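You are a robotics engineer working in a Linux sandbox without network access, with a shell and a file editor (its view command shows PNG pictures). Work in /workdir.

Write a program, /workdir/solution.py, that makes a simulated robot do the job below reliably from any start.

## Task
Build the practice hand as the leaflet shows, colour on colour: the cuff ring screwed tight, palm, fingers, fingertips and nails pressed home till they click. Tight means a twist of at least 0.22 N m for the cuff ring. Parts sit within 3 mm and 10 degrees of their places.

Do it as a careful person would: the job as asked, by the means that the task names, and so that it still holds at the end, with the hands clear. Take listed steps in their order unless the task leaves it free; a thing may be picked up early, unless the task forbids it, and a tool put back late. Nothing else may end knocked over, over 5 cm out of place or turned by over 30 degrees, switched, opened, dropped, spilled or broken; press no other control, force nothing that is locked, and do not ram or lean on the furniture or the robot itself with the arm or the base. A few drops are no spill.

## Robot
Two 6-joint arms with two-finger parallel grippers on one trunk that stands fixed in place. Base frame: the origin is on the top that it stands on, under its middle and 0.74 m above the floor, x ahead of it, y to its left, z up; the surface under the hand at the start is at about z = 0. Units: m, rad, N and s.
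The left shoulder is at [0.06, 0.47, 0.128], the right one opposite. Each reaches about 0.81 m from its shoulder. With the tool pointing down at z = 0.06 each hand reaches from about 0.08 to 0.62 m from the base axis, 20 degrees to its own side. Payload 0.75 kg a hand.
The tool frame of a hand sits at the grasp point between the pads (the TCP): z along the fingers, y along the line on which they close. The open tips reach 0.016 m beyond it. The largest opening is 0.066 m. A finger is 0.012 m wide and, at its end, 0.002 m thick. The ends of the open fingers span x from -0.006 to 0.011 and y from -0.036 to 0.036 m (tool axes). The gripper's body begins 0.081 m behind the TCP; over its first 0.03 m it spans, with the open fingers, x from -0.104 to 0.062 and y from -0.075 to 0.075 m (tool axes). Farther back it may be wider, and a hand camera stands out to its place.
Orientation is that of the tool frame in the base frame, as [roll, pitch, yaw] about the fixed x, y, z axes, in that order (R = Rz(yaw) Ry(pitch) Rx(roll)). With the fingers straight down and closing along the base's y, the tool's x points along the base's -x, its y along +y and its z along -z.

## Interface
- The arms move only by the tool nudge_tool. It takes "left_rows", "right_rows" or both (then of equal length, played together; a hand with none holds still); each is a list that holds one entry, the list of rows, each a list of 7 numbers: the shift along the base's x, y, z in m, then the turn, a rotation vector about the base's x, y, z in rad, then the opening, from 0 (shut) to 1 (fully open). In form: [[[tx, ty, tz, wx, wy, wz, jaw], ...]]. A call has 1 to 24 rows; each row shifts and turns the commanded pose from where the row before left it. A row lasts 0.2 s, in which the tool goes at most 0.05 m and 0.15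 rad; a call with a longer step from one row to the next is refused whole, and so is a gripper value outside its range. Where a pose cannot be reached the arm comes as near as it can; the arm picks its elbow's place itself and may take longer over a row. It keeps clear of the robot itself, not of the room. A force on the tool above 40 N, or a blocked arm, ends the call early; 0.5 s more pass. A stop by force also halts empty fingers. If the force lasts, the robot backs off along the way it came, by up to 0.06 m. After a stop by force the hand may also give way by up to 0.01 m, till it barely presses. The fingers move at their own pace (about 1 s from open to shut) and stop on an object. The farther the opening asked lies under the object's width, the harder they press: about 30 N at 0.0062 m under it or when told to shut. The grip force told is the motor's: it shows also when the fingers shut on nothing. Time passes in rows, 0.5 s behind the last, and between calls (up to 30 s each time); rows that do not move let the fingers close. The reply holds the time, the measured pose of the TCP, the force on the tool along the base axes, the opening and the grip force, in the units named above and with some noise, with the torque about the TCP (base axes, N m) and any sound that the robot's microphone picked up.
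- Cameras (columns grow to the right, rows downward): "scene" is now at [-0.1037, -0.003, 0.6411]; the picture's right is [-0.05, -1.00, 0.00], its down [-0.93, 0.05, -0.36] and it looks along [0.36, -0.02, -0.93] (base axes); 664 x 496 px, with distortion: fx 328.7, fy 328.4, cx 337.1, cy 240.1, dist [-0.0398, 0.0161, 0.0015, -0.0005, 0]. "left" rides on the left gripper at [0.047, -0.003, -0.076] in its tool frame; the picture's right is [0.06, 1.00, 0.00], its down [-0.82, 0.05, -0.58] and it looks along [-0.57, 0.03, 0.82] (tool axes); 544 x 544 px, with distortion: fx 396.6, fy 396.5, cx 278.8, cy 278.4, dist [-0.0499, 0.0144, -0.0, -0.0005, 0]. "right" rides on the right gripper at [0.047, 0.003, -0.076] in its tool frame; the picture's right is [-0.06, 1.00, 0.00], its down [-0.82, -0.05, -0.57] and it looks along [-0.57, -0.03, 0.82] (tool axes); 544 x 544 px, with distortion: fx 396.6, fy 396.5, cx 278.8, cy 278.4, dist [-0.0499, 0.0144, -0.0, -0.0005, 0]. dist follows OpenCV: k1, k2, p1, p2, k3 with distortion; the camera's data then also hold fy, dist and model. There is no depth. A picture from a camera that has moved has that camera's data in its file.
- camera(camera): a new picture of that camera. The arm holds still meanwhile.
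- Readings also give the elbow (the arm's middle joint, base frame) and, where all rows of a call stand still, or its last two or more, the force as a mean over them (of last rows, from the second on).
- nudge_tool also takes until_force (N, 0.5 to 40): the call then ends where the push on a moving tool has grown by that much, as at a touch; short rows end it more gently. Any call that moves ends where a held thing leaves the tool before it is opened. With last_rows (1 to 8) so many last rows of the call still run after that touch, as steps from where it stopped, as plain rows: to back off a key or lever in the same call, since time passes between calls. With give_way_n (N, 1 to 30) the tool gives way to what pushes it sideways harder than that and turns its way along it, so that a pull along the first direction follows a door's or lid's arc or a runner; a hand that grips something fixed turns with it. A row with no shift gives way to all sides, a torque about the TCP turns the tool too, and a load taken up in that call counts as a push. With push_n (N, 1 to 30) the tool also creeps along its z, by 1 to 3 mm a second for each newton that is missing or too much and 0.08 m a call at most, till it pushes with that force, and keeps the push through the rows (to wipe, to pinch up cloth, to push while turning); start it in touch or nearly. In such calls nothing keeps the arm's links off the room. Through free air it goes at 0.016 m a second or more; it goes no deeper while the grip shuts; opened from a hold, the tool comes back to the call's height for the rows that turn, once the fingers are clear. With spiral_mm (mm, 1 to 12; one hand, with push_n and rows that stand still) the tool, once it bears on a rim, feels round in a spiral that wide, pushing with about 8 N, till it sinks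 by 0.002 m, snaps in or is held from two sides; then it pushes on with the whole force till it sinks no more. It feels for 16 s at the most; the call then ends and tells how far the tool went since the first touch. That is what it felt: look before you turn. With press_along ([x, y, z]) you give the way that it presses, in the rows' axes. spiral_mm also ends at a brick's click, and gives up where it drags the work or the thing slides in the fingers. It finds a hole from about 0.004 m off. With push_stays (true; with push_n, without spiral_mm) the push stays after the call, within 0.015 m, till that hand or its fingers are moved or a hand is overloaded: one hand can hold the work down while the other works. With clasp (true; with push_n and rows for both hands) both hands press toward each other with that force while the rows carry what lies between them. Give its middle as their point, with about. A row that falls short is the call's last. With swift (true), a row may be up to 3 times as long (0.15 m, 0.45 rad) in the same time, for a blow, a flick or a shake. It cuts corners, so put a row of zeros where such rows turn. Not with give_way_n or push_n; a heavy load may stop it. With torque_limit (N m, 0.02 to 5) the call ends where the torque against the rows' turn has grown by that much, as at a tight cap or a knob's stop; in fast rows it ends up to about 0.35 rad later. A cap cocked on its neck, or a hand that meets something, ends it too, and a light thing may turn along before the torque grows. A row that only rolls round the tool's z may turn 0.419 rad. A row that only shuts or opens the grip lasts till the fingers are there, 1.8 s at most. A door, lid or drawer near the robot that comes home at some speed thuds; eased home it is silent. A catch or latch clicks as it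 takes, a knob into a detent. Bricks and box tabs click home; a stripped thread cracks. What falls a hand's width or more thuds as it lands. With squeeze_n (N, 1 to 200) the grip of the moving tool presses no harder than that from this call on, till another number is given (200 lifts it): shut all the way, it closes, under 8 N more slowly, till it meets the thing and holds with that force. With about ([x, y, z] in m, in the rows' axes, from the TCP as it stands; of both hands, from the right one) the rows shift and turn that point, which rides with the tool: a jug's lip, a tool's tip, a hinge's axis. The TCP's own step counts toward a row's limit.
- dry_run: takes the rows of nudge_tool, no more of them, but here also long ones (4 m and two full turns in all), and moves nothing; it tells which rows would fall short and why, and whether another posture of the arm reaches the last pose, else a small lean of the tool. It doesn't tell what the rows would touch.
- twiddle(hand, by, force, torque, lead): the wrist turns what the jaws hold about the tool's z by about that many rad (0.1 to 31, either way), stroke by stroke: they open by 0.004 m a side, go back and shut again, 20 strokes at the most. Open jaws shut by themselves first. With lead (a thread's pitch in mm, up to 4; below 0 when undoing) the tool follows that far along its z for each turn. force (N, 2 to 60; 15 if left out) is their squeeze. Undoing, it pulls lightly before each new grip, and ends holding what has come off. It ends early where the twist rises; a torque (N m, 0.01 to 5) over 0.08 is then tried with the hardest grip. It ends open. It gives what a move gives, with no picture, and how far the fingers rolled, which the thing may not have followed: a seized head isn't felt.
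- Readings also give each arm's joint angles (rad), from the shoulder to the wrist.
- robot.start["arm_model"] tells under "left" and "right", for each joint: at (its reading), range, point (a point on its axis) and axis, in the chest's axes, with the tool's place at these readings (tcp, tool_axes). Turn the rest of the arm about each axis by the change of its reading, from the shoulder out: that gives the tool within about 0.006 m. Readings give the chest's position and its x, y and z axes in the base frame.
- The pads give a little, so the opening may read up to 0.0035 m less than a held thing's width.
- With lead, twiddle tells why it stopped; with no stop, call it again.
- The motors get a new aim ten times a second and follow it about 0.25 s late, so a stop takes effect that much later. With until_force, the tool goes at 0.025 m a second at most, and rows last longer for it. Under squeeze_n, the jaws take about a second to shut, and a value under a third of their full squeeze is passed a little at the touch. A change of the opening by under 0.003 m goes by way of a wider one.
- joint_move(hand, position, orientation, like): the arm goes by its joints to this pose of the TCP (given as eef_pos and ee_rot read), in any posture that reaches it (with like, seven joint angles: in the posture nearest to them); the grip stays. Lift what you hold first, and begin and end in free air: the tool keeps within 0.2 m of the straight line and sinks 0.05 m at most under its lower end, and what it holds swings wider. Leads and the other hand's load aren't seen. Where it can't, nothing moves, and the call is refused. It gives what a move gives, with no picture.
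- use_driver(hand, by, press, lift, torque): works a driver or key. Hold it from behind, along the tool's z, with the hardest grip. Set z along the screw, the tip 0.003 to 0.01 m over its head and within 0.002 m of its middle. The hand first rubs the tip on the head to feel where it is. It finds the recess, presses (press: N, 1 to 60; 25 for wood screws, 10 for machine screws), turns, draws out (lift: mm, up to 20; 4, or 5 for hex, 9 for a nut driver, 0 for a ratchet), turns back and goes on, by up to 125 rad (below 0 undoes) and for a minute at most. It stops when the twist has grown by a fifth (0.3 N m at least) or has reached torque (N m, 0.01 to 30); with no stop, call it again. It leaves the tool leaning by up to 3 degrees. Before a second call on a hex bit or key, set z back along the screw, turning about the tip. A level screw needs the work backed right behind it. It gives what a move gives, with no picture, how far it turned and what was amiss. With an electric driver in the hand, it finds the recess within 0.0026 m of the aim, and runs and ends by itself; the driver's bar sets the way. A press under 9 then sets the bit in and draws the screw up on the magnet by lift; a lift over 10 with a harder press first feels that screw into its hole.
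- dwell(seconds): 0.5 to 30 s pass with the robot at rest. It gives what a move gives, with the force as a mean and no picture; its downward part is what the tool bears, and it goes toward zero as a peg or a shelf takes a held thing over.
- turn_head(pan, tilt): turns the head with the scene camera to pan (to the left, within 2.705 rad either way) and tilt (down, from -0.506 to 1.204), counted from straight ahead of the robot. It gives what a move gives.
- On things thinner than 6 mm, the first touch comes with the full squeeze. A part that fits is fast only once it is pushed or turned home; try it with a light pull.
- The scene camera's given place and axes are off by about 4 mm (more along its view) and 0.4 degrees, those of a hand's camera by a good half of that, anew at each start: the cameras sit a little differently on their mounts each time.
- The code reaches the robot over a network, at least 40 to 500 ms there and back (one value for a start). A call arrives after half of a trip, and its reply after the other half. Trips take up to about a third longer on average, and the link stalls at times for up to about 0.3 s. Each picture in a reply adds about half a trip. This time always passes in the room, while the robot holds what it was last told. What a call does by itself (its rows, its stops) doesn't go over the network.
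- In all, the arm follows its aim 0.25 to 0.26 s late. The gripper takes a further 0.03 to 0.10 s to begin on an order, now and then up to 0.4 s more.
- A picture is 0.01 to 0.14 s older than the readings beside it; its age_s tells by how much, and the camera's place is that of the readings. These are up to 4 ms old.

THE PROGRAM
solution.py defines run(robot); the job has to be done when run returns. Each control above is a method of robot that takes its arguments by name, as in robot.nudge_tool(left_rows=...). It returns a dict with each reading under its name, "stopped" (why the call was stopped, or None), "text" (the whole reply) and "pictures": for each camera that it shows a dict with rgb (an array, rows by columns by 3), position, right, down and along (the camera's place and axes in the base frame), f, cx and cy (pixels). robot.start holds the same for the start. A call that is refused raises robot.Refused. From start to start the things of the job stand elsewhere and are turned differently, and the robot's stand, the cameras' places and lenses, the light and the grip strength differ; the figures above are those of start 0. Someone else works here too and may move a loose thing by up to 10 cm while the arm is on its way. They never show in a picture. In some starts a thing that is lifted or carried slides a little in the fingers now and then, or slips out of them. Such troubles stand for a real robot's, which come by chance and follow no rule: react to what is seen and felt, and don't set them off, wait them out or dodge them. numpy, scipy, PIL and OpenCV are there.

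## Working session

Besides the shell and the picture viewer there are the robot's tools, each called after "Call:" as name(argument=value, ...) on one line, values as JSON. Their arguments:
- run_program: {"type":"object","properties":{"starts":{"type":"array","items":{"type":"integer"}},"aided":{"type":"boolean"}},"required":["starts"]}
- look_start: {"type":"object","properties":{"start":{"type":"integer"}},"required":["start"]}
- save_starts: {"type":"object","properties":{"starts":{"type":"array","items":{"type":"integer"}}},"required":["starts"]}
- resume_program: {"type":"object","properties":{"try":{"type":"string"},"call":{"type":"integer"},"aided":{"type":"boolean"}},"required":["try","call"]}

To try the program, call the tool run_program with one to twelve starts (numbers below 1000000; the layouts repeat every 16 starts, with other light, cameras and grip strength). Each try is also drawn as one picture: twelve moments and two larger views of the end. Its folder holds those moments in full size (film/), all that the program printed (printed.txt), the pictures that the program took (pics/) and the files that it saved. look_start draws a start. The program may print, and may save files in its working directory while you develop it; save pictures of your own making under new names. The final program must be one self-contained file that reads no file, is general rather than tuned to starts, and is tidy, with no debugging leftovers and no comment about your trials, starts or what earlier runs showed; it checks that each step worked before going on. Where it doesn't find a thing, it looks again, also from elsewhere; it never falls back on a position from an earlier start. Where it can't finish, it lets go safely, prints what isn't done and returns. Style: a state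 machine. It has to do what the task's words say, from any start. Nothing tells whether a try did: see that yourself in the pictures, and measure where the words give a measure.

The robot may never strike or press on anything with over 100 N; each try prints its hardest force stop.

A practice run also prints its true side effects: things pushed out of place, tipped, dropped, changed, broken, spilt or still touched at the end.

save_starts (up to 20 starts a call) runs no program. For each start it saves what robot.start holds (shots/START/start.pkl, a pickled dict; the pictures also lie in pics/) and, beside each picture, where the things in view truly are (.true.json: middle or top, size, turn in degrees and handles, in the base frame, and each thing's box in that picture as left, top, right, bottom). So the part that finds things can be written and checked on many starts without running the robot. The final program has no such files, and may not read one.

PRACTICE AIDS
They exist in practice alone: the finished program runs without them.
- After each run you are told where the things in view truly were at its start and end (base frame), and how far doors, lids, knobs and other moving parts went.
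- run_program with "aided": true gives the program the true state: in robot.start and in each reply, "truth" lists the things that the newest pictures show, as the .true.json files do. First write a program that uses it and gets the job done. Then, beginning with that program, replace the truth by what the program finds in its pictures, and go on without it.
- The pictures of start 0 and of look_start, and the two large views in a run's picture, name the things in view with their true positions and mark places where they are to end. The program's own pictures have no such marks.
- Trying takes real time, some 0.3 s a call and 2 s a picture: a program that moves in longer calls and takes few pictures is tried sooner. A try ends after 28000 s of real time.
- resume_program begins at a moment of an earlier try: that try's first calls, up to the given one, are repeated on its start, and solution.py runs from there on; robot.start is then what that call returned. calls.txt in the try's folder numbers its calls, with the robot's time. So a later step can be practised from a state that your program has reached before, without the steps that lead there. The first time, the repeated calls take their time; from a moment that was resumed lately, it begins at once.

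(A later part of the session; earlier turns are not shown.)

```bash
cd /workdir && awk 'NR>=590 && NR<=800 && NR%10==0' runs/050_start1059/calls.txt | cut -c1-100; python3 lg.py 050_start1059 637 720 -v | cut -c1-200 | grep -v "^  recognise" | head -70
```

```text
590 838.8 s nudge_tool
600 848.3 s nudge_tool
610 862.7 s nudge_tool
620 874.0 s camera
630 882.7 s nudge_tool
640 893.6 s camera
650 905.0 s nudge_tool
660 912.8 s nudge_tool
670 921.9 s nudge_tool
680 930.3 s nudge_tool
690 940.2 s nudge_tool
700 959.5 s nudge_tool
710 971.8 s nudge_tool
720 992.7 s nudge_tool
730 1001.4 s nudge_tool
740 1025.6 s nudge_tool
750 1038.0 s nudge_tool
760 1048.1 s nudge_tool
770 1056.6 s nudge_tool
780 1065.0 s nudge_tool
790 1083.4 s nudge_tool
800 1091.9 s nudge_tool
  look 637 r ok |yellow nail m0.47 n142 d[0.2,0,-0.5,0,-0.2,1.2]
    let_go TRUE yellow nail [1,0,0,2] tilt 4
#637 CHOOSE the yellow nail
#637 APPROACH the purple nail r 0.3 L16 b180
  look 640 r ok |purple nail m0.52 n130 d[-1.2,0.5,-0.2,0,0,-0.7]
  look 640 r ok |purple nail m0.53 n131 d[0,-0.2,0.2,-0.1,-0.1,0]
#640 GRASP the purple nail
  look 642 r ok |purple nail m0.60 n145 d[0.1,-0.8,-0.2,-0.1,0,-0.2]
    settle 645 [0.4,0.2,-0.7]
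    grip 646 w2.2 f33
  look 649 r ok |purple nail m0.74 n92 d[-0.9,0.2,0,0.4,2,0]
    lift True in hand [0.4,1.1,-0.9,-2.1,-0.1,0.8] w2.2
#649 CARRY the purple nail r 0.3 L16 b180
  look 651 r ok |purple nail m0.66 n81 d[0.2,-0.1,-0.2,-0.1,-0.2,-0.7]
  look 651 r ok |purple nail m0.65 n79 d[0,0.1,-0.1,-0.1,-0.1,-0.2] |purple tip m0.77 n171 d[-0.3,0.4,0.3,-0.1,-0.1,0]
#651 PUT the purple nail
  look 653 r ok |purple nail m0.61 n89 d[0.1,-0.3,-0.2,-0.8,-0.3,-0.2]
  look 653 r ok |purple nail m0.62 n89 d[0,0,-0.1,-0.2,-0.1,-0.1] |purple tip m0.74 n175 d[-0.4,-0.9,0.1,-0.2,0,0]
    settle 659 [0.1,0.7,0.6]
    lower 661 off [-0.6,1,4.5,0.2,0.5,-0.1] F [2,6,6] w2.2
    push 662 off [0.1,1,3.8,0.3,0.7,-0.3] F [2,4,5] w2.2 lag [0,0.2,0.6,-0.5,0.3,0.1]
    push 663 off [0.5,0.8,3.2,0.3,0.6,-0.3] F [0,1,3] w2.2 lag [0,0.4,0.7,-0.7,0.4,0.1]
    press 663 off [0.5,0.8,3.2,0.3,0.6,-0.3] F [0,1,3] w2.2
    push 664 off [1,0.9,2.7,0.4,0.4,-0.3] F [0,3,6] w2.2 lag [0,0.7,0.9,-0.8,0.6,0]
    push 665 off [2.1,0.6,0.6,0.5,-0.1,-0.2] F [-2,2,6] w2.2 lag [-0.1,0.9,0.8,-0.8,0.6,0.1]
   [666 nudge_tool] heard: snap
    push 666 off [2.1,0.5,-1.1,0.7,-0.3,-0.1] F [0,4,8] w2.2 lag [-0.2,1.1,0.8,-0.7,0.6,0]
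    press 666 off [2.1,0.5,-1.1,0.7,-0.3,-0.1] F [0,4,8] w2.2
#666 LET_GO the purple nail
  look 671 r ok |purple nail m0.59 n138 d[0.1,-1.1,-0.3,0,0,1.1]
    let_go no truth
#671 CHOOSE the purple nail
#671 APPROACH the blue nail r 0.3 L16 b180
  look 674 r ok |blue nail m0.51 n140 d[-0.7,-0.8,-0.3,0.1,0,-0.3]
  look 674 r ok |blue nail m0.52 n136 d[0,0,0,0,0,-0.3]
#674 GRASP the blue nail
  look 676 r ok |blue nail m0.59 n153 d[0.5,-0.5,-0.2,0,-0.1,-0.5]
    settle 680 [0.6,-0.7,-0.4]
    grip 681 w2.9 f33
  look 684 r ok |blue nail m0.79 n88 d[-1.2,-0.2,0.1,-0.5,2.4,-3.3]
    lift True in hand [-1.2,1.1,-1.8,-1.3,0.2,3.9] w2.9
#684 CARRY the blue nail r 0.3 L16 b180
  look 686 r ok |blue nail m0.71 n75 d[0,0.1,0,0.1,-0.1,0]
  look 686 r ok |blue nail m0.70 n76 d[0,0,0,-0.1,-0.1,0] |blue tip m0.67 n190 d[-0.6,0.1,0,-0.1,0,-0.2]
#686 PUT the blue nail
  look 688 r ok |blue nail m0.50 n76 d[0,0,0,0.1,0.1,-0.2]
  look 688 r ok |blue nail m0.51 n75 d[0,0,0,0.1,0.1,-0.1] |blue tip m0.72 n178 d[0.2,0.3,-0.1,-0.1,0,0.1]
    settle 690 [-0.1,0.2,0]
   [691 nudge_tool] heard: thud stopped in row 1 (right hand): the held thing left the tool; RESET
the blue nail: the right arm was stopped: stopped in row 1 (right hand): the held thing left the tool
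#691 RECOVER the blue nail
    grip 692 w0 f24
    grip 693 w0 f24
#696 SURVEY the blue nail
  look 715 r ok |blue nail m0.67 n81 d[0.1,0,0.1,-0.9,1,-0.2]
    run missing [] bad [('base',[-5.6,1.2,-6.3],1,0),('blue finger',[-5.1,1.4,-4.6],0,0),('red finger',[-5.5,1,-4.8],0,0),('green finger',[-5.7,1.3,-4.1],0,0),('yellow fi
#718 CHOOSE the blue nail
#718 APPROACH the green nail r 0.3 L24 b180
```

```bash
cd /workdir && ls runs/050_start1059/pics | grep png | awk -F_ '{print $1"_"$2}' | tr '\n' ' ' | cut -c1-100; echo; cat pm.py; grep -c camera runs/050_start1059/calls.txt; awk '$4=="camera"{n++; if($1>=690 && $1<=835) printf "%d:%d ", $1,n}' runs/050_start1059/calls.txt
```

```text
000_left.png 000_right.png 000_scene.png 001_left.png 003_right.png 008_scene.png 011_left.png 015_r

"""pm.py RUN n n n ...: montage of the program's own pictures"""
import sys,glob,numpy as np
from PIL import Image,ImageDraw
run=glob.glob('/workdir/runs/'+sys.argv[1])[0]; a=sys.argv[2:]; size=400; cols=4; crop=None
if '-s' in a: k=a.index('-s'); size=int(a[k+1]); del a[k:k+2]
if '-c' in a: k=a.index('-c'); cols=int(a[k+1]); del a[k:k+2]
if '-z' in a: k=a.index('-z'); crop=[int(x) for x in a[k+1].split(',')]; del a[k:k+2]
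F=sorted(glob.glob(run+'/pics/*.png'),key=lambda f:int(f.split('/')[-1].split('_')[0])); N=[int(f.split('/')[-1].split('_')[0]) for f in F]; pick=[]
for x in a:
    lo,hi=(x.split('-')+[x])[:2]; pick+=[f for f,n in zip(F,N) if int(lo)<=n<=int(hi)]
out=Image.new('RGB',(size*min(cols,len(pick)),size*-(-len(pick)//cols)))
for k,f in enumerate(pick):
    im=Image.open(f).convert('RGB')
    if crop: im=im.crop(crop)
    if 'scene' not in f: im=im.rotate(180)
    im=im.resize((size,size),Image.LANCZOS); ImageDraw.Draw(im).text((3,3),f.split('/')[-1][:-4],fill=(255,255,0)); out.paste(im,(size*(k%cols),size*(k//cols)))
out.save('/workdir/v/m.png')
390
698:145 701:146 705:147 707:148 709:149 711:150 713:151 715:152 718:153 721:154 723:155 735:156 738:157 741:158 744:159 746:160 754:161 756:162 758:163 772:164 787:165 792:166 794:167 807:168 810:169 812:170 814:171 816:172 818:173 820:174 822:175 825:176 827:177 830:178 834:179 
```

```bash
cd /workdir && ls runs/050_start1059/pics | grep png | sort -n | awk -F_ '$1>=690 && $1<=850' | tr '\n' ' '; python3 pm.py 050_start1059 690-850 -c 6 -s 270
```

```text
696_right.png 698_right.png 700_right.png 718_right.png 721_right.png 723_right.png 731_right.png 733_right.png 735_right.png 746_scene.png 749_right.png 753_right.png 755_right.png 757_right.png 759_right.png 761_right.png 763_right.png 766_scene.png 769_right.png 771_right.png 783_scene.png 786_right.png 789_scene.png 792_right.png 794_right.png 802_right.png 804_right.png 806_right.png 820_right.png 835_right.png 841_left.png 843_left.png 
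```

View /workdir/v/m.png

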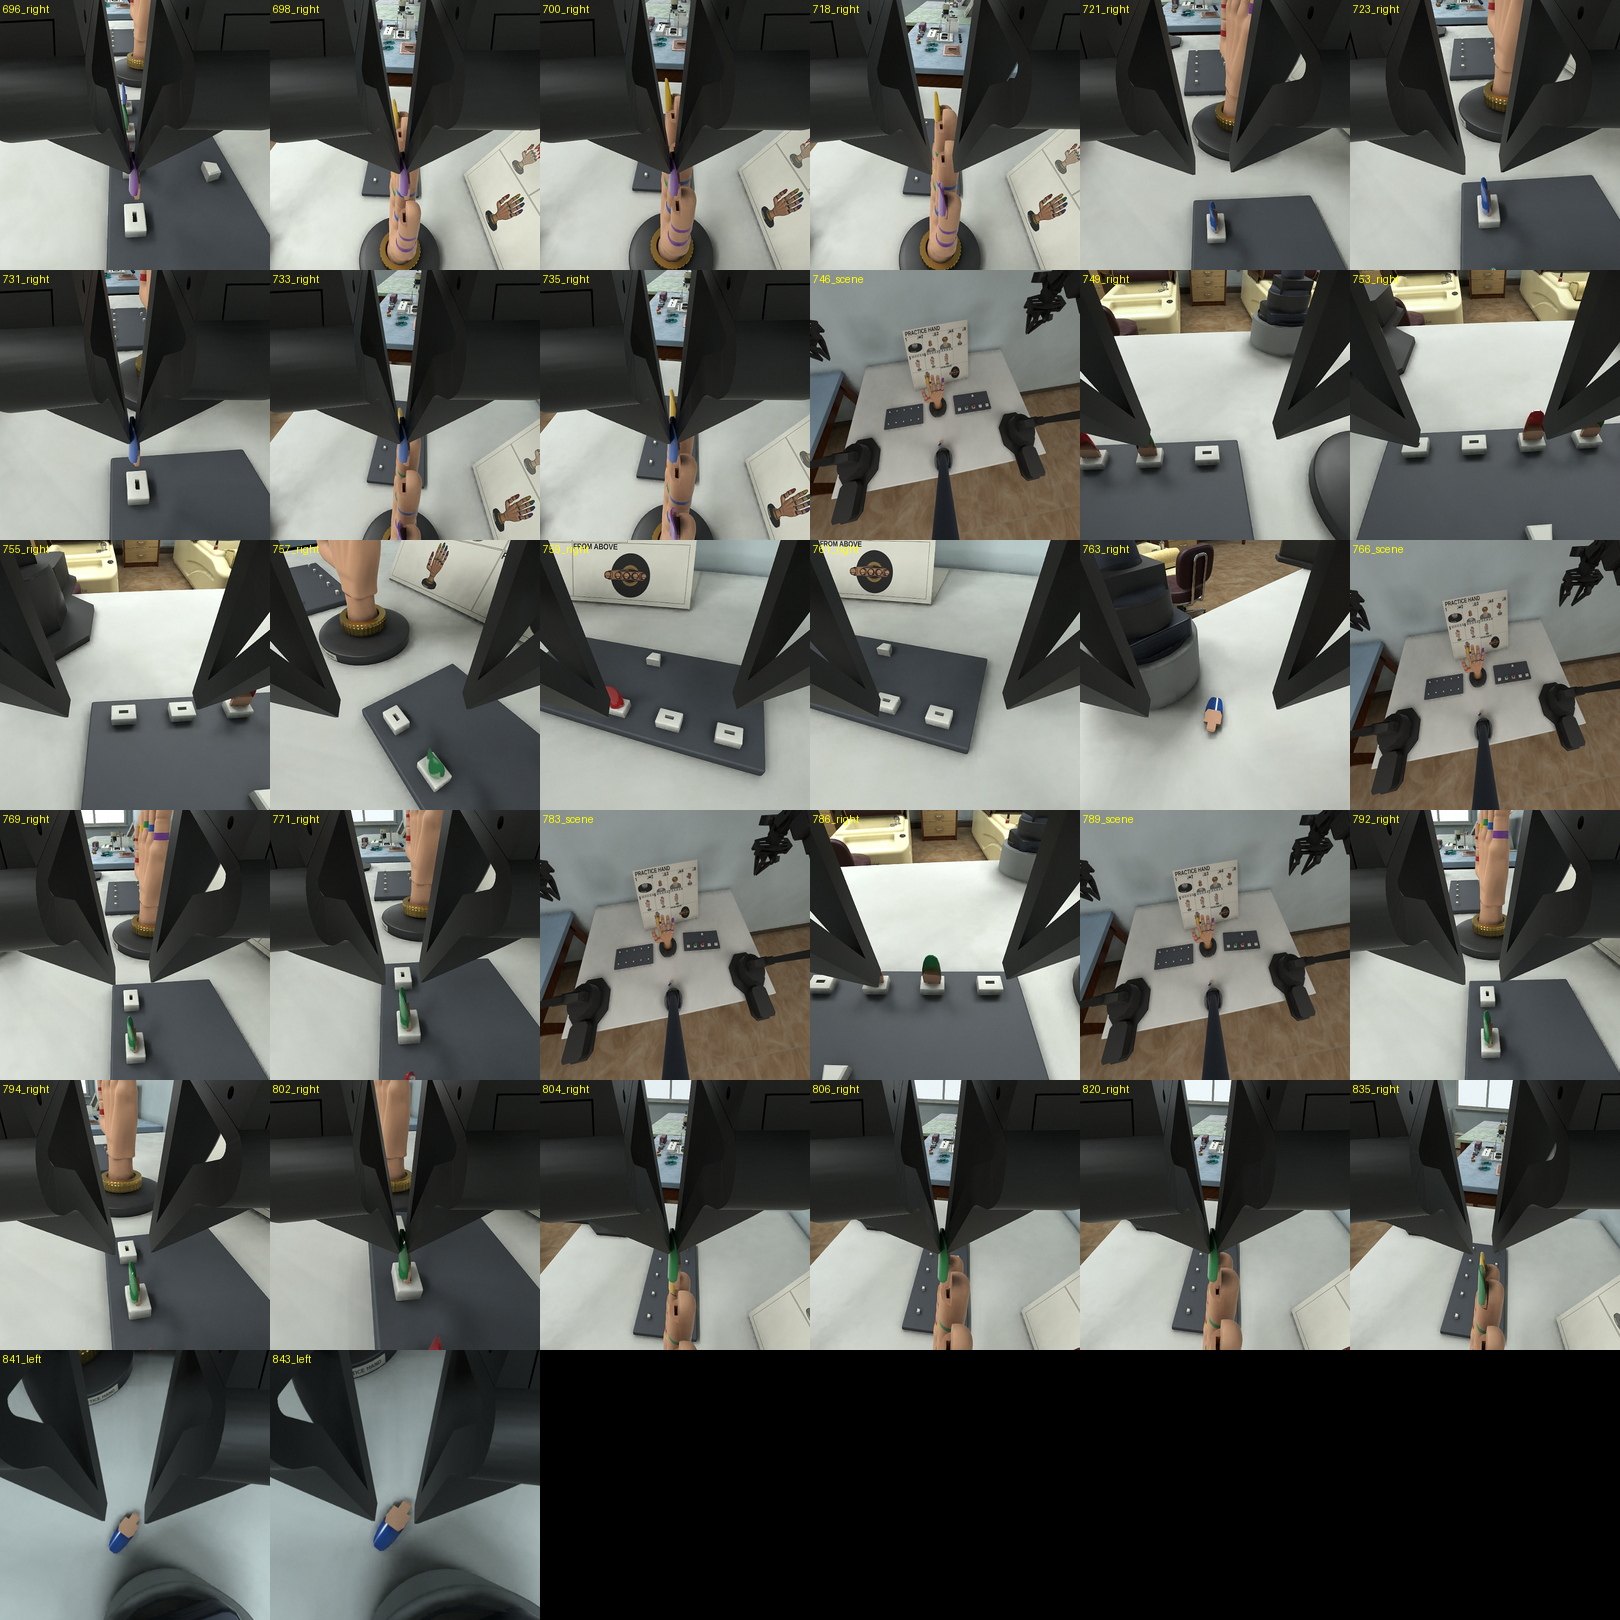

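```bash
cd /workdir && python3 pm.py 050_start1059 802 855-884 -c 5 -s 320; sed -n 795,862p runs/050_start1059/calls.txt | tr '\n' ';'
```

```text
795 1086.8 s nudge_tool;796 1087.6 s nudge_tool;797 1088.6 s nudge_tool;798 1089.4 s nudge_tool;799 1091.1 s nudge_tool;800 1091.9 s nudge_tool;801 1095.6 s nudge_tool;802 1096.4 s nudge_tool;803 1097.4 s nudge_tool;804 1098.6 s nudge_tool;805 1104.6 s nudge_tool;806 1107.4 s nudge_tool;807 1107.5 s camera;808 1113.7 s nudge_tool;809 1115.9 s nudge_tool;810 1116.0 s camera;811 1120.0 s nudge_tool;812 1120.0 s camera;813 1124.6 s nudge_tool;814 1124.7 s camera;815 1129.5 s nudge_tool;816 1129.5 s camera;817 1131.4 s nudge_tool;818 1131.4 s camera;819 1134.4 s nudge_tool;820 1134.5 s camera;821 1137.9 s nudge_tool;822 1138.0 s camera;823 1143.6 s nudge_tool;824 1144.8 s nudge_tool;825 1144.8 s camera;826 1148.0 s nudge_tool;827 1148.1 s camera;828 1154.1 s nudge_tool;829 1156.1 s nudge_tool;830 1156.2 s camera;831 1162.2 s nudge_tool;832 1167.6 s nudge_tool;833 1168.4 s nudge_tool;834 1168.5 s camera;835 1172.0 s joint_move;836 1177.9 s nudge_tool;837 1178.7 s nudge_tool;838 1178.8 s camera;839 1179.9 s nudge_tool;840 1180.0 s camera;841 1180.9 s nudge_tool;842 1181.7 s nudge_tool;843 1182.7 s nudge_tool;844 1183.9 s nudge_tool;845 1184.9 s nudge_tool;846 1188.7 s nudge_tool;847 1189.5 s nudge_tool;848 1190.5 s nudge_tool;849 1191.6 s nudge_tool;850 1196.8 s nudge_tool;851 1196.9 s camera;852 1203.3 s nudge_tool;853 1205.6 s nudge_tool;854 1205.7 s camera;855 1208.8 s nudge_tool;856 1208.8 s camera;857 1211.5 s nudge_tool;858 1211.6 s camera;859 1213.8 s nudge_tool;860 1213.9 s camera;861 1217.0 s nudge_tool;862 1217.1 s camera;
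```

View /workdir/v/m.png

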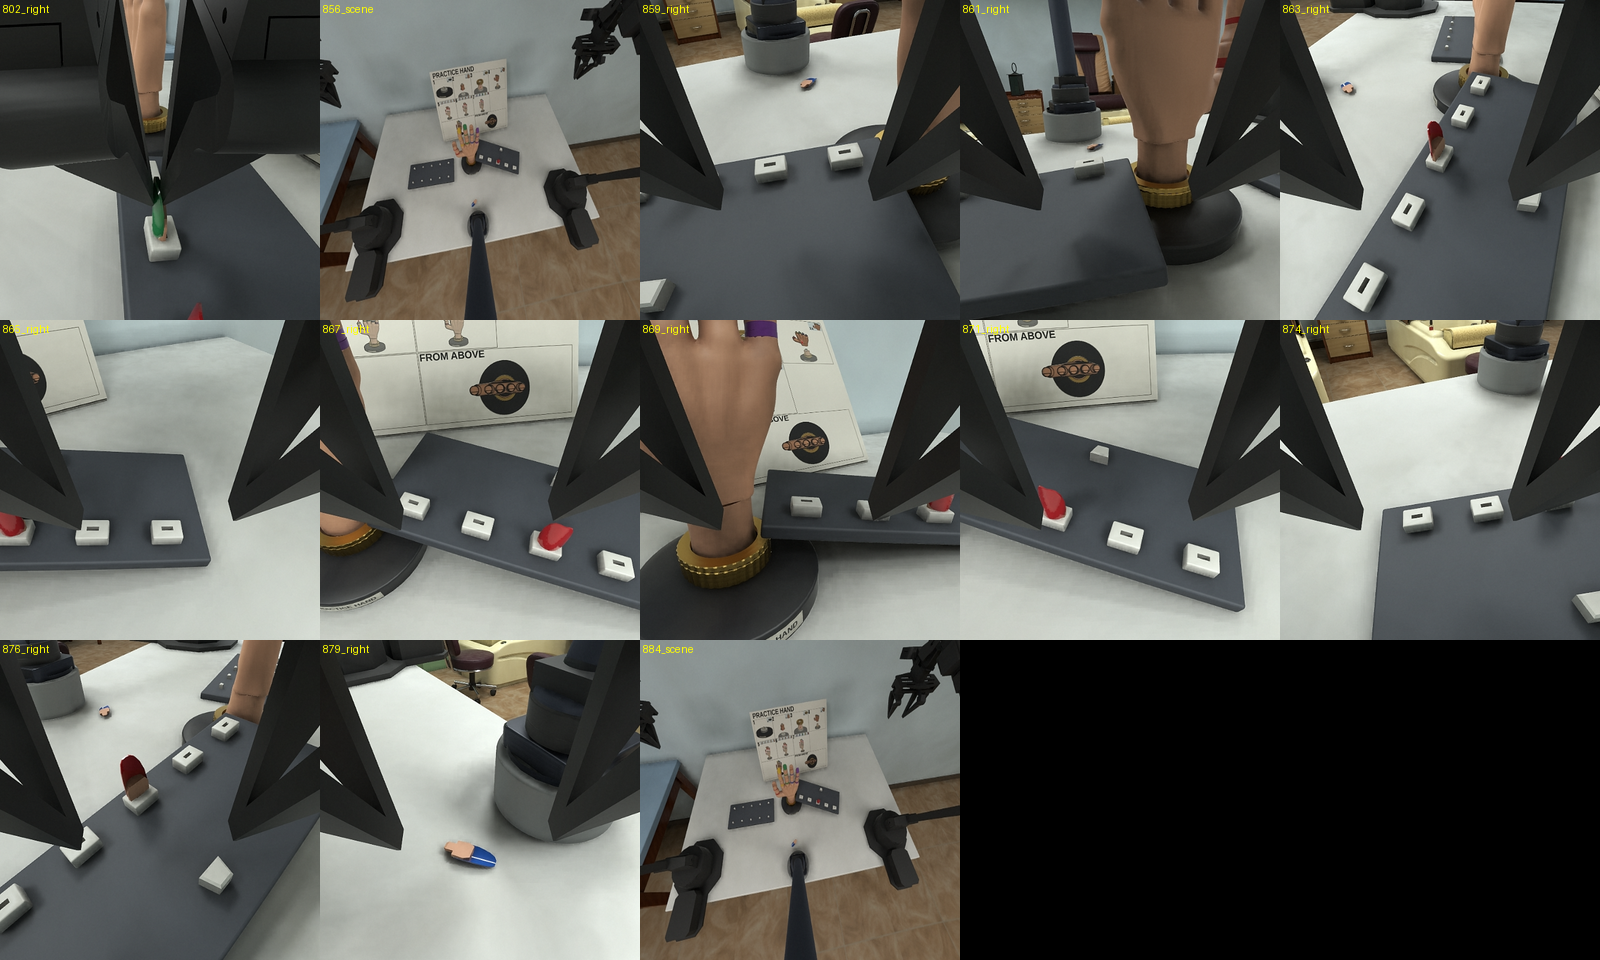

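```bash
cd /workdir && cat src/i_move.py; sed -n 150,230p dev.py; cat t_route.py
```

```text
# ---------------------------------------------------------------- getting about

SIGHT = np.array([-0.44, 0.0, 0.9])         # a line of sight between the open jaws, in the tool's frame


def travel(world, arm, goal, jaw=None):
    """Takes the arm round everything to these joint readings."""
    if leeway(goal) < -0.05:
        raise Unreachable(f"the {arm.side} arm does not reach there")
    width = arm.width if jaw is None else max(arm.width, jaw * OPENING)
    for _ in range(3):
        path = Space(world, arm, load=arm.held, at_once=True).route(arm.q, goal, width)
        if path is None:
            raise Unreachable(f"the {arm.side} arm finds no free way")
        arm.follow([q for q in path for _ in range(2)][:-1], jaw=jaw, pace=0.75)
        if np.abs(arm.q - goal).max() < 2.5 * DEG:
            return
        arm.sync()
    raise Trouble(f"the {arm.side} arm does not get where it should")


def is_parked(arm):
    return np.abs(arm.q - PARKED).max() < 0.1


def park(world, arm):
    if not is_parked(arm):
        travel(world, arm, PARKED)


def withdraw(world, arm):
    """Opens the jaws a little and takes them back from whatever they are at."""
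    if is_parked(arm):
        return
    arm.relax()
    arm.grip(loosened(arm.width))
    ways = [back_off(arm.T, 0.04), shifted(arm.T, 0.04 * UP), shifted(arm.T, -0.04 * arm.T[:3, 2])]
    strain = Space(world, arm, at_once=True).strain([np.array(ways)], [arm.width])
    if strain.min() < np.inf:
        arm.go(ways[strain.argmin()], pace=0.4)


def take_turn(world, arm):
    """One arm works at a time."""
    for other in world.arms:
        if other is not arm:
            park(world, other)


def viewpoint(world, point, distance, arms, shun=(), leave_out=()):
    """An arm and its joint readings for a clear look at the point, not from the bearings to be shunned."""
    bearing, lean, far = (a.ravel() for a in np.meshgrid(BEARINGS[::2], np.array([0, 10, 22, 35]) * DEG,
                                                         distance * np.array([1, 1.2, 1.5])))
    turn, best = leaning(bearing, lean), (np.inf, None, None)
    for arm in arms:
        space = Space(world, arm)
        eye = point - far[:, None] * (turn @ SIGHT)
        T = pose(eye - turn @ arm.eye[:3, 3], turn)
        q = arm.joints_at(T)
        cost = (space.strain([T, shifted(T, -0.015 * UP)], [OPENING]) + 3 * np.abs(lean - 10 * DEG)
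                + 5 * (far / distance - 1) + 0.8 * np.nan_to_num(sweep(q, arm.q)) + 1.5 * is_parked(arm))
        ray = np.linspace(np.broadcast_to(point, eye.shape), eye, 12, axis=1)[:, 2:]
        cost += 3 * (Space(world, arm, leave_out).room(ray, 0.012) < 0)
        for seen in shun:
            cost += 4 * np.clip(1 - np.abs(wrap(bearing - seen)) / (100 * DEG), 0, 1)
        if cost.min() < best[0]:
            best = cost.min(), arm, q[cost.argmin()]
    if best[1] is None:
        raise Unreachable("no arm can look there")
    return best[1:]


def look_at(world, point, distance, arms=None, shun=(), leave_out=()):
    shun = list(shun)
    for _ in range(3):
        arm, q = viewpoint(world, point, distance, arms or world.arms, shun, leave_out)
        try:
            take_turn(world, arm)
            travel(world, arm, q, jaw=1.0)
        except Unreachable:
            shun.append(heading((arm.pose_at(q) @ arm.eye)[:3, 2]))
            continue
        view = arm.picture()
        if not arm.eye_found:
            world.find_jaws(arm, view)
        return view
    raise Unreachable("no arm can look there")
    after(Handling,'let_go',lambda h,r:true_off(h.world,h.thing.name))
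    after(Survey,'run',lambda s,r,*a:'missing %s bad %s'%(s.missing(),[e for e in errors(s.world,s.world.robot.truth) if norm(e[1])>7 or abs(e[2])>8 or abs(e[3])>8]))
def truth_of(w,*names): return [(n,t['centre'],t['yaw'],t['tilt'],t['foot_top_z']) for n in names for t in [w.robot.truth.get(n)] if t]
def true_off(w,n):
    T=w.robot.truth
    if n not in T or 'base' not in T: return 'no truth'
    return 'TRUE %s %s tilt %s'%(n,np.round(gap(inv(true_pose(T['base'])@goal_of(n))@true_pose(T[n]),np.eye(4))*U)[[0,1,2,5]].tolist(),T[n]['tilt'])
def desc(m):
    R=m.hold.pose[:3,:3]; return '%s %.1f L%d b%d%s'%(m.arm.side[0],m.cost,round(np.arccos(np.clip(-R[2,2],-1,1))/DEG)*(1 if R[2,0]<1e-6 else -1),round(heading(-R[:,1])/DEG+90)%360,'' if m.final else ' ->(%.2f,%.2f)'%tuple(m.goal[:2,3]))
def checkpoint(job,kind='cp',more=()):
    w=job.world; r=w.robot; hold=[w,w.head]+w.arms; bodies=list(w.things.values())+[a.jaws for a in w.arms]; shapes=[b.shape for b in bodies]
    for x in hold: x.robot=None
    for b in bodies: b.shape=None
    try: pickle.dump((job,r.n,r.truth,*more),open('%s_%04d.pkl'%(kind,r.n),'wb'))
    finally:
        for x in hold: x.robot=r
        for b,s in zip(bodies,shapes): b.shape=s
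def revive(w):
    w.dress(); w.__dict__.setdefault('ghosts',{})
    for a in w.arms: a.jaws.shape=jaws_shape(a.width); a.__dict__.setdefault('eye_found',True)
    return w
def snaps(job):
    """keeps the state before each hand picture"""
    picture=Arm.picture
    def f(arm):
        v=picture(arm); r=job.world.robot; checkpoint(job,'sn',(arm.side,r.now,sys._getframe(1).f_code.co_name)); return v
    Arm.picture=f
def snap(run,n):
    from ts import pic
    run=glob.glob(f'/workdir/runs/{run}')[0]; job,n,_,side,now,who=pickle.load(open(f'{run}/sn_{n:04d}.pkl','rb')); w=revive(job.world); a=w.arms[side=='right']
    w.robot=Dummy(None); w.robot.n=n; w.robot.truth=now
    return job,w,View(pic(run,n,''),a,a.eye),now,who
def restore(robot,run,n):
    job,n,truth=pickle.load(open(glob.glob(f'/workdir/runs/{run}*/cp_{n:04d}.pkl')[0],'rb')); w=job.world; r=Tap(robot); r.n=n; r.truth=truth
    for x in [w,w.head]+w.arms: x.robot=r
    revive(w); job.__dict__.setdefault('suspects',[]); job.__dict__.setdefault('inspections',2); job.__dict__.setdefault('owed',0); job.__dict__.setdefault('board_tries',3); return job
Arm.force=property(lambda a:np.array(a.reply[a.side+'_wrist_force']))
class Stop(Exception): pass
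JOB=[None]
def drive(robot,resume=None,until=None,calls=4000,choose=None):
    """runs the job with logging; until: a part after which to stop"""
    import traceback
    quiet(); spy(); trace(); t0=time.time(); msg=''
    job=restore(robot,*resume) if resume else Job(Tap(robot)); r=job.world.robot; r.limit=r.n+calls; snaps(job); JOB[0]=job
    Job.choose0=choose or Job.choose
    Job.choose=lambda s:(_ for _ in ()).throw(Stop()) if until and all(s.world.is_seated(n) for n in until) else Job.choose0(s)
    if resume: Job.ready=lambda s: State.CHOOSE
    try: job.run()
    except Stop: msg='stopped'
    except Exception as e: traceback.print_exc(file=sys.stdout); msg=repr(e)
    sys.stdout=sys.__stdout__
    print(msg,'seated',sum(job.world.is_seated(n) for n in PARTS),'owed',job.world.clicks_owed,'tight',job.tight,dict(job.setbacks),r.n,'calls',round(time.time()-t0),'s')
import sys; sys.path.insert(0,'/workdir')
import dev; from dev import *
import glob,pickle
bad=0;n=0;t0=time.time()
for run in sys.argv[1:]:
  for d in sorted(glob.glob(f'/workdir/runs/{run}')):
    F=sorted(glob.glob(d+'/sn_*.pkl'))
    for f in F[len(F)//3:]:
        job,k,_,side,now,who=pickle.load(open(f,'rb')); w=revive(job.world); a=w.arms[side=='right']
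        if who not in('find_again','aim'): continue
        sp=Space(w,a,load=a.held,at_once=True); n+=1
        if sp.route(a.q,PARKED,a.width) is None: bad+=1; print(f.split('/')[-2:],job.task,who,'room %.1f'%(sp.room_at(a.q[None],[a.width])[0]*1e3),flush=True)
print(bad,n,time.time()-t0)
```

```bash
cd /workdir && sed -n 168,372p src/k_work.py
```

```text
        self.take_over()
        giver.grip(loosened(giver.width))
        for distance in (0.015, 0.07):
            giver.go(giver.T @ pose(-distance * UP), pace=0.4)
        park(world, giver)
        self.see_held(taker.picture())

    def pluck(self, taker, hold, deeper):
        """One try to shut the taker's jaws on the offered nail. If it fails they go back.
        Jaws that have only its thin end read as empty, so later tries reach deeper."""
        world, thing = self.world, self.thing

        def go(distance, pace):
            taker.go(thing.place @ back_off(hold.pose, distance), pace=pace)

        for distance in (0.055, 0.025):
            go(distance, 0.7)
            world.belief.loosen(thing, about_pads(thing.T, OFFERED))
            world.look(taker.picture(), [thing], alone=True)
        thing.T = thing.T @ pose(-deeper * UP)
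        go(0.012, 0.4)
        go(0.004, 0.4)
        if taker.settle(thing.place @ hold.pose, PADS, 0.001, 4):
            taker.grip(0)
            if EMPTY < taker.width < hold.width + 0.003:
                return True
        taker.grip(hold.gape)
        go(0.025, 0.4)
        go(0.1, 0.7)
        self.see_held(self.arm.picture())
        return False

    # putting

    @property
    def goal(self):
        return self.move.goal if self.move.on is None else self.move.on.place @ self.move.goal

    @property
    def entry(self):
        return 0.0 if self.move.on is None else ENTRY[self.thing.kind]

    @property
    def bottom(self):
        return RING_REST * (self.thing.kind == "ring" and self.move.final)

    @property
    def clicks(self):
        return self.move.final and self.thing.name in CLICKING

    @property
    def error(self):
        return self.thing.place[:3, 3] - self.goal[:3, 3]

    def prick_ears(self):
        self.held_before = self.world.ears.holding

    @property
    def clicked(self):
        return self.clicks and self.world.ears.holding > self.held_before

    def tool_at(self, height, aside=0):
        return shifted(self.goal, height * UP + aside) @ inv(self.thing.T)

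    def carry(self):
        """Brings the part over its goal, high enough to touch nothing before it has looked."""
        world, arm = self.world, self.arm
        take_turn(world, arm)
        for _ in range(3):
            heights = self.entry + HOVER + np.arange(0.01, 0.07, 0.01)
            q = arm.joints_at(np.array([self.tool_at(height) for height in heights]))
            room = Space(world, arm, load=self.thing).room_at(np.nan_to_num(q), [arm.width])
            merit = np.where(leeway(q) > 0, np.minimum(room, 0.009) - 0.02 * heights, -1)
            travel(world, arm, q[merit.argmax()] if merit.max() > -1 else arm.joints_at(self.tool_at(self.entry + HOVER)))
            self.aim(STANDING / 3)
            if norm(self.error[:2]) < 0.015 and norm(gap(self.thing.place, self.goal)[3:]) < 12 * DEG:
                break
        while self.error[2] > self.entry + HOVER + 0.02:
            arm.go(self.tool_at(self.error[2] - 0.015))

    def aim(self, spread):
        """Looks at the held part together with what it goes on, or else with the nearest thing joined to that."""
        world, view = self.world, self.arm.picture()
        held = [self.thing] * self.see_held(view)
        if self.move.on is None:
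            return
        root, seat = self.move.on.chain()[-1], self.goal[:3, 3]
        joined = [thing for thing in world.in_sight(view) if root in thing.chain()]
        joined.sort(key=lambda thing: (thing is not self.move.on) * norm(thing.middle - seat))
        for share in (1, 3):
            world.belief.loosen(root, spread * share)
            if any(world.look(view, held + [landmark], alone=True) for landmark in joined[:6]):
                return
        raise Lost(self.move.on)

    def lower(self, bottom, aside=0):
        """Goes down in short steps, till the part is there or does not follow."""
        stride = 0.004 if self.nail and not self.move.final else 0.006
        while not self.clicked and self.error[2] > bottom + 0.001:
            before = self.error[2]
            self.arm.go(self.tool_at(max(before - stride, bottom - 0.002), aside), pace=0.1, free=False)
            if before - self.error[2] < 0.001:
                break

    def feelers(self):
        """How far off its aim the part is brought down, try by try."""
        if self.nail:
            return MM * np.array(NAIL_FEELERS) @ self.goal[:3, :2].T
        return MM * np.outer(FEELERS, level(heading(self.goal[:3, 3] - (self.arm.T @ self.arm.eye)[:3, 3])))

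    def insert(self):
        """Finds the way into the seat; where the part lands on the rim, it is lifted and aimed anew."""
        world, arm, thing, entry = self.world, self.arm, self.thing, self.entry
        deep = min(entry - 0.0018, self.bottom + 0.008) if self.move.final else 0.0028
        for aside in self.feelers():
            arm.go(self.tool_at(entry + HOVER, -0.0015 * self.nail * self.goal[:3, 1]))
            self.aim(STANDING / 30)
            arm.go(self.tool_at(entry + 0.006, aside), pace=0.3)
            self.prick_ears()
            arm.settle(self.tool_at(entry + 0.0025, aside), thing.T[:3, 3], 0.0007, 5)
            self.lower(self.bottom, aside)
            landed, self.knocked = self.error[2], True
            if self.nail and self.clicks and landed > 0.003:
                self.press(2)
            if self.clicked or self.error[2] < deep:
                if not self.move.final or self.press_home():
                    return
            elif abs(landed - entry) < 0.0022:
                world.touch(thing, self.move.on, landed - entry, 0.0005)
            if not self.draw_out():
                return
        raise Trouble(f"the {thing.name} does not go in")

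    def press(self, pushes):
        """Presses down harder and harder. The soft wrist would shove the part aside; that is taken back as it shows."""
        arm, point = self.arm, PADS if self.nail else self.thing.T[:3, 3]
        start = carry(arm.T, point)
        for _ in range(pushes):
            drift = (carry(arm.T, point) - start)[:2]
            if self.clicked or norm(drift) > 0.006:
                break
            arm.push(carry(arm.T, point), -PUSH * UP, -drift)

    def press_home(self):
        """Whether the part goes all the way in. If it stays silent after a click and a pop, it is fast,
        and what came loose is the part under it: lifting would take that along."""
        self.press(PUSHES[self.thing.kind])
        no_click_due = not self.clicks or self.world.ears.clicks > self.clicks_before
        return self.clicked or self.error[2] < self.bottom + 0.003 and no_click_due

    def draw_out(self):
        """Lifts the part straight up, till it is clear of its seat. False if it has clicked home meanwhile."""
        self.arm.relax()
        for _ in range(int(self.entry / 0.005) + 4):
            if self.error[2] > self.entry + 0.004:
                return True
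            if self.clicked:
                return False
            self.arm.go(shifted(self.arm.T, 0.007 * UP), pace=0.3, free=False)
        raise Trouble(f"the {self.thing.name} is stuck")

    def set_down(self):
        self.arm.go(self.tool_at(0.008), pace=0.4)
        self.lower(-0.004)

    def let_go(self):
        """Leaves the part where it is meant to be, and looks whether it stays."""
        world, arm, thing, move = self.world, self.arm, self.thing, self.move
        pops = world.ears.pops
        arm.relax(REST * self.clicks)
        if world.ears.pops > pops:
            self.prick_ears()
            self.press_home()
        if move.on is None:
            world.put(thing.name, shifted(move.goal, self.error * (1, 1, 0)), resting_spread(move.goal) / 2)
        else:
            spread = SEATED if self.clicked else UNCLICKED if self.clicks else UNSCREWED if self.bottom else IN_SLOT
            world.put(thing.name, shifted(move.goal, self.bottom * UP), spread, move.on)
        arm.held, start = None, arm.T
        arm.grip(loosened(move.hold.width))
        for distance in (0.012, 0.035):
            arm.go(back_off(start, distance), pace=0.4)
        find_again(world, arm, [thing], STANDING / 3)

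    # when it goes wrong

    def still_holds(self):
        self.arm.grip(0)
        return self.arm.width > max(self.move.hold.width - 0.008, EMPTY)

    def abort(self):
        """Gets the part clear of its goal, to be set down elsewhere. False if it is home after all."""
        self.aborted = True
        return norm(self.error[:2]) > 0.01 or self.draw_out()

    def abandon(self):
        """Lowers the part onto whatever is under it and lets go; where it then is has to be found out."""
        world, arm = self.world, self.arm
        try:
            for _ in range(30 * self.still_holds()):
                height = arm.T[2, 3]
                arm.go(shifted(arm.T, -0.009 * UP), pace=0.3, free=False)
                if height - arm.T[2, 3] < 0.003:
                    break
        except Trouble:
```

```bash
cd /workdir && cat src/f_space.py; ls runs/050_start1060/sn_06* | tr '\n' ' '
```

```text
# ---------------------------------------------------------------- keeping clear

PLENTY = 0.03           # room beyond this is not measured
WIDE_BERTH = 0.016      # the room kept while travelling
PARKED = np.array([0.0, -0.3, 1.5, 0.0, 1.8, 0.0])
SWINGS = np.array([(0, 1, 0, 0, 0, 0), (0, 0, 0, 0, 1, 0), (0, 1, 0, 0, 1, 0)])     # joints that raise a stretched arm
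TIGHTEST = -0.003       # the margins may be used up by this much where there is no other way


def packed(x0, x1, y0, y1, z0, z1, radius=16):
    """Balls (middle, radius) that fill a box."""
    axes = [np.linspace(a + 0.8 * radius, b - 0.8 * radius, int(np.ceil((b - a) / (1.7 * radius))))
            for a, b in ((x0, x1), (y0, y1), (z0, z1))]
    middles = np.stack(np.meshgrid(*axes), -1).reshape(-1, 3)
    return np.c_[middles, np.full(len(middles), radius)] * MM


GRIPPER = np.r_[packed(-30, 26, -75, 75, -111, -84), np.array([(52, 0, -83, 12)]) * MM,
                packed(-102, -50, -24, 24, -136, -88), packed(-60, -20, -20, 20, -150, -110, 24),
                np.array([(0, 0, z, 36) for z in (-130, -160, -195)]) * MM]


def shut_jaw():
    table, points = np.array(DIM["jaw"]), []
    for z in (15.6, 10, 4, -3, -10, -19, -29, -40, -52, -66):
        x0, x1, inner, outer = (np.interp(-z, -table[:, 0], column) for column in table.T[1:])
        points += [(x, y, z) for x in (x0, (x0 + x1) / 2, x1) for y in (inner, outer)]
    return np.array(points) * MM


SHUT_JAW = shut_jaw()


def jaw_points(width):
    """Points all over both jaws, for one opening or many."""
    points = SHUT_JAW + np.asarray(width)[..., None, None] * (0, 0.5, 0)
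    return np.concatenate([points, points * (1, -1, 1)], -2)


def limb_balls(joints):
    """Middles and radii of balls along the upper arm and the forearm."""
    shoulder, elbow, wrist = (joints[..., k, None, :] for k in (0, 2, 3))
    up, out = np.array([0.55, 0.75, 1.0])[:, None], np.arange(1, 8)[:, None] / 8
    return (np.concatenate([shoulder + up * (elbow - shoulder), elbow + out * (wrist - elbow)], -2),
            np.array([45, 45, 62, 50, 36, 36, 38, 40, 38, 40]) * MM)


def from_segment(points, a, b):
    t = np.clip(((points - a) * (b - a)).sum(-1) / ((b - a) ** 2).sum(-1), 0, 1)
    return norm(points - a - t[..., None] * (b - a))


def blocks_of(shape, T):
    return [(T @ pose(block[:3]), block[3:6], block[6]) for block in shape.blocks]


def post(x, y, radius, low, high):
    return pose([x, y, (low + high) / 2]), (radius, radius, (high - low) / 2), radius


class Obstacles:
    """Blocks with rounded upright edges, each given by its pose, half sizes and that radius."""

    def __init__(self, blocks):
        T = np.array([block[0] for block in blocks])
        half, self.radius = np.array([block[1] for block in blocks]), np.array([block[2] for block in blocks])
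        self.turn, self.core = T[:, :3, :3], half - self.radius[:, None] * (1, 1, 0)
        self.origin = np.einsum("ki,kij->kj", T[:, :3, 3], self.turn)
        extent = np.einsum("kij,kj->ki", np.abs(self.turn), half)
        self.low, self.high = T[:, :3, 3] - extent, T[:, :3, 3] + extent

    def room(self, points, radii, plenty=PLENTY):
        """For each set of balls, the least gap to a block."""
        reach = np.max(radii) + plenty
        near = (points.min(1)[:, None] - reach < self.high) & (points.max(1)[:, None] + reach > self.low)
        room, pairs = np.full(len(points), plenty), np.argwhere(near.all(-1))
        for start in range(0, len(pairs), 1000):
            n, k = pairs[start:start + 1000].T
            x, y, z = np.moveaxis(np.abs(points[n] @ self.turn[k] - self.origin[k, None]) - self.core[k, None], -1, 0)
            flat = outside(x, y) - self.radius[k, None]
            np.minimum.at(room, n, (outside(flat, z) - radii).min(1))
        return room

    def hand_room(self, T, widths):
        room = self.room(carry(T, GRIPPER[:, :3]), GRIPPER[:, 3] + 0.004)
        for width in widths:
            room = np.minimum(room, self.room(carry(T, jaw_points(width)), 0.001))
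        return room


def outside(a, b):
    return np.sqrt(np.maximum(a, 0) ** 2 + np.maximum(b, 0) ** 2) + np.minimum(np.maximum(a, b), 0)


def furniture(world):
    """The table, the camera's pole and the arms' feet, with the margin that the robot itself keeps."""
    blocks = [(pose([0.2, 0, -0.1]), (2, 2, 0.1), 0),
              (pose([-0.06, 0, 0.25], rot_y(-19 * DEG)), (0.034, 0.034, 0.42), 0.034),
              post(0, 0, 0.062, 0, 0.05), post(0.006, 0, 0.044, 0, 0.1)]
    for arm in world.arms:
        x, y, _ = arm.shoulder
        blocks += [post(x, y, 0.114, 0, 0.089), post(x, y, 0.06, 0, 0.17),
                   (pose([x - 0.12, y, 0.04]), (0.09, 0.085, 0.04), 0.01)]
    return blocks


class Space(Obstacles):
    """The room that one arm has, with what it holds, among all but the things left out.
    Unless it is to move at once, the other arm will be parked by then."""

    def __init__(self, world, arm, leave_out=(), more=(), load=None, at_once=False):
        self.arm, self.load = arm, None
        blocks = furniture(world) + list(more) + world.strangers + sum(world.ghosts.values(), [])
        for thing in world.things.values():
            if thing not in leave_out and arm not in thing.chain():
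                blocks += blocks_of(thing.shape, thing.place)
        for other in world.arms:
            if other is not arm:
                T, joints, _ = links(other.shoulder, other.q + other.offsets if at_once else PARKED)
                balls = np.r_[np.column_stack(limb_balls(joints)), np.c_[carry(T, GRIPPER[:, :3]), GRIPPER[:, 3]],
                              [np.r_[carry(T, (0, 0, -0.035)), 0.055]]]
                blocks += [post(x, y, r, z - r, z + r) for x, y, z, r in balls]
        super().__init__(blocks)
        if load is not None:
            points = carry(load.T, load.shape.points)
            self.load = points[np.unique(np.round(points / 0.008), axis=0, return_index=True)[1]]

    def room_at(self, q, widths):
        """The room at each of these joint readings, with the jaws open by each of the widths."""
        arm = self.arm
        T, joints, _ = links(arm.shoulder, q + arm.offsets)
        T = T @ arm.flange
        middles, radii = limb_balls(joints)
        room = np.minimum(self.hand_room(T, widths), self.room(middles, radii + 0.004))
        if self.load is not None:
            room = np.minimum(room, self.room(carry(T, self.load), 0.001))
        balls, radii = carry(T, GRIPPER[:-3, :3]), GRIPPER[:-3, 3]
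        shoulder, elbow, wrist = (joints[:, k, None] for k in (0, 2, 3))
        own = np.minimum(from_segment(balls, shoulder, elbow) - 0.045, from_segment(balls, elbow, wrist) - 0.036)
        return np.min([room, 3 * (own - radii).min(1)] + [sweep(q, refused) - 0.012 for refused in arm.refusals], 0)

    def strain(self, poses, widths):
        """How awkward each way is: it leads through the poses in the first axis. Infinite if there is none."""
        shape = poses[0].shape[:-2]
        widths = np.array([np.broadcast_to(width, shape).ravel() for width in widths])
        q = self.arm.joints_at(np.reshape(poses, (len(poses), -1, 4, 4)))
        free = leeway(q).min(0)
        room = np.where((free > -0.02) & (np.ptp(q, axis=0).max(-1) < 1.2), PLENTY, -1)
        for stage in q:
            left = room > TIGHTEST
            if left.any():
                room[left] = np.minimum(room[left], self.room_at(stage[left], widths[:, left]))
        cost = (pinch(room) + 1.5 * np.clip(1 - free / 0.25, 0, 1) ** 2 + 12 * np.clip(0.75 - free / 0.08, 0, 1)
                + 0.4 * np.sin(np.nan_to_num(q[0, :, 3])) ** 2)
        return cost.reshape(shape)

    def free_roll(self, T):
        """The ends of the longest roll that the open hand can make at this pose, as joint readings, or None."""
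        q = np.tile(self.arm.joints_at(T), (59, 1))
        q[:, 5] = np.linspace(-2.9, 2.9, len(q))
        if leeway(q).min() < 0.02:
            return None
        blocked = np.flatnonzero(np.r_[True, self.room_at(q, [OPENING]) < 0.003, True])
        k = np.diff(blocked).argmax()
        return q[[blocked[k], blocked[k + 1] - 2]] if np.diff(blocked)[k] > 6 else None

    def roomy(self, q, width, ends):
        """Where these joint readings keep a wide berth, or a narrower one near the tight ends."""
        needed = np.min([min(room - 0.002, WIDE_BERTH / 2) + 0.08 * sweep(q, end) for end, room in ends], 0)
        return self.room_at(q, [width]) >= np.minimum(needed, WIDE_BERTH)

    def clear(self, a, b, width, ends):
        return self.roomy(np.linspace(a, b, int(sweep(a, b) / 0.014) + 2), width, ends).all()

    def way_out(self, q, width):
        """Joint readings along the best straight way from a tight place into the open, never getting tighter."""
        T, far = self.arm.pose_at(q), np.arange(0, 0.1, 0.005)
        ways = np.array([UP, UP - T[:3, 2], -T[:3, 2]] + [UP + slope * level(a) for slope in (0.4, 2.5) for a in SPINS])
        paths = self.arm.joints_at(shifted(T, far[:, None] * (ways / norm(ways)[:, None])[:, None]))
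        room = self.room_at(np.nan_to_num(paths).reshape(-1, 6), [width]).reshape(len(ways), -1)
        room = np.minimum(room, 0.75 * WIDE_BERTH)
        fine = (room > room[:, :1] - 0.001) & (leeway(paths) > -0.05) & (np.abs(paths - q).max(-1) < 0.8)
        merit = np.where(np.cumprod(fine, 1), room - 0.03 * far, -1)
        way, end = np.unravel_index(merit.argmax(), merit.shape)
        return list(paths[way, end:0:-5][::-1])

    def route(self, start, goal, width):
        """Joint readings that lead from start to goal round everything, or None."""
        leaving, arriving = self.way_out(start, width), self.way_out(goal, width)[::-1] + [goal]
        between = self.open_route(([start] + leaving)[-1], arriving[0], width)
        return between and leaving + between + arriving[1:]

    def open_route(self, start, goal, width):
        ends = list(zip((start, goal), self.room_at(np.array([start, goal]), [width])))
        if self.clear(start, goal, width, ends):
            return [goal]
        random, nodes = np.random.default_rng(0), []
        for q in (start, goal):
            T = self.arm.pose_at(q)
            ways = -T[:3, 2], (UP - T[:3, 2]) / 2, UP, 0.4 * UP - level(q[0])
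            nodes += [self.arm.joints_at(shifted(T, far * way)) for far in (0.03, 0.07, 0.12, 0.2) for way in ways]
            nodes += [np.r_[q[0], lift, elbow, q[3:]] for lift, elbow in ((-0.5, 1.7), (-0.1, 1.2), (-0.8, 1.5))]
            nodes += [q - far * swing for far in (0.15, 0.4) for swing in SWINGS]
        for count in (30, 150, 300):
            nodes = np.array(nodes)
            nodes = nodes[leeway(nodes) > 0]
            a, b = nodes[random.integers(len(nodes), size=(2, count))]
            nodes = np.r_[nodes, a + random.random((count, 6)) * (b - a) + random.normal(size=(count, 6)) * 0.12]
            nodes = nodes[leeway(nodes) > 0]
            path = self.search(np.r_[[start, goal], nodes[self.roomy(nodes, width, ends)]], width, ends)
            if path:
                return path
        return None

    def search(self, nodes, width, ends):
        """The shortest way from the first node to the second; links are checked only once they are wanted."""
        lengths, checked = sweep(nodes[:, None], nodes) + 0.08, set()
        for _ in range(250):
            before = dijkstra(lengths, indices=1, return_predecessors=True)[1]
            if before[0] < 0:
                break
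            path = [0]
            while path[-1] != 1:
                path.append(before[path[-1]])
            for a, b in zip(path, path[1:]):
                if (a, b) not in checked and not self.clear(nodes[a], nodes[b], width, ends):
                    lengths[a, b] = lengths[b, a] = np.inf
                    break
                checked.add((a, b))
            else:
                return list(nodes[path[1:]])
        return None


def pinch(room):
    cost = 3 * np.clip(1 - room / 0.007, 0, 1) ** 2 + 0.4 * np.clip(1 - room / 0.02, 0, 1)
    return np.where(room > TIGHTEST, cost + 10 * np.minimum(room, 0) / TIGHTEST, np.inf)


def sweep(a, b):
    """Roughly how far the hand's farthest point goes between two sets of joint angles."""
    return norm((a - b) * (0.55, 0.55, 0.45, 0.2, 0.22, 0.11))
runs/050_start1060/sn_0608.pkl runs/050_start1060/sn_0611.pkl runs/050_start1060/sn_0617.pkl runs/050_start1060/sn_0619.pkl runs/050_start1060/sn_0626.pkl runs/050_start1060/sn_0628.pkl runs/050_start1060/sn_0637.pkl runs/050_start1060/sn_0640.pkl runs/050_start1060/sn_0643.pkl runs/050_start1060/sn_0645.pkl runs/050_start1060/sn_0652.pkl runs/050_start1060/sn_0668.pkl runs/050_start1060/sn_0671.pkl runs/050_start1060/sn_0677.pkl runs/050_start1060/sn_0679.pkl runs/050_start1060/sn_0686.pkl 
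```

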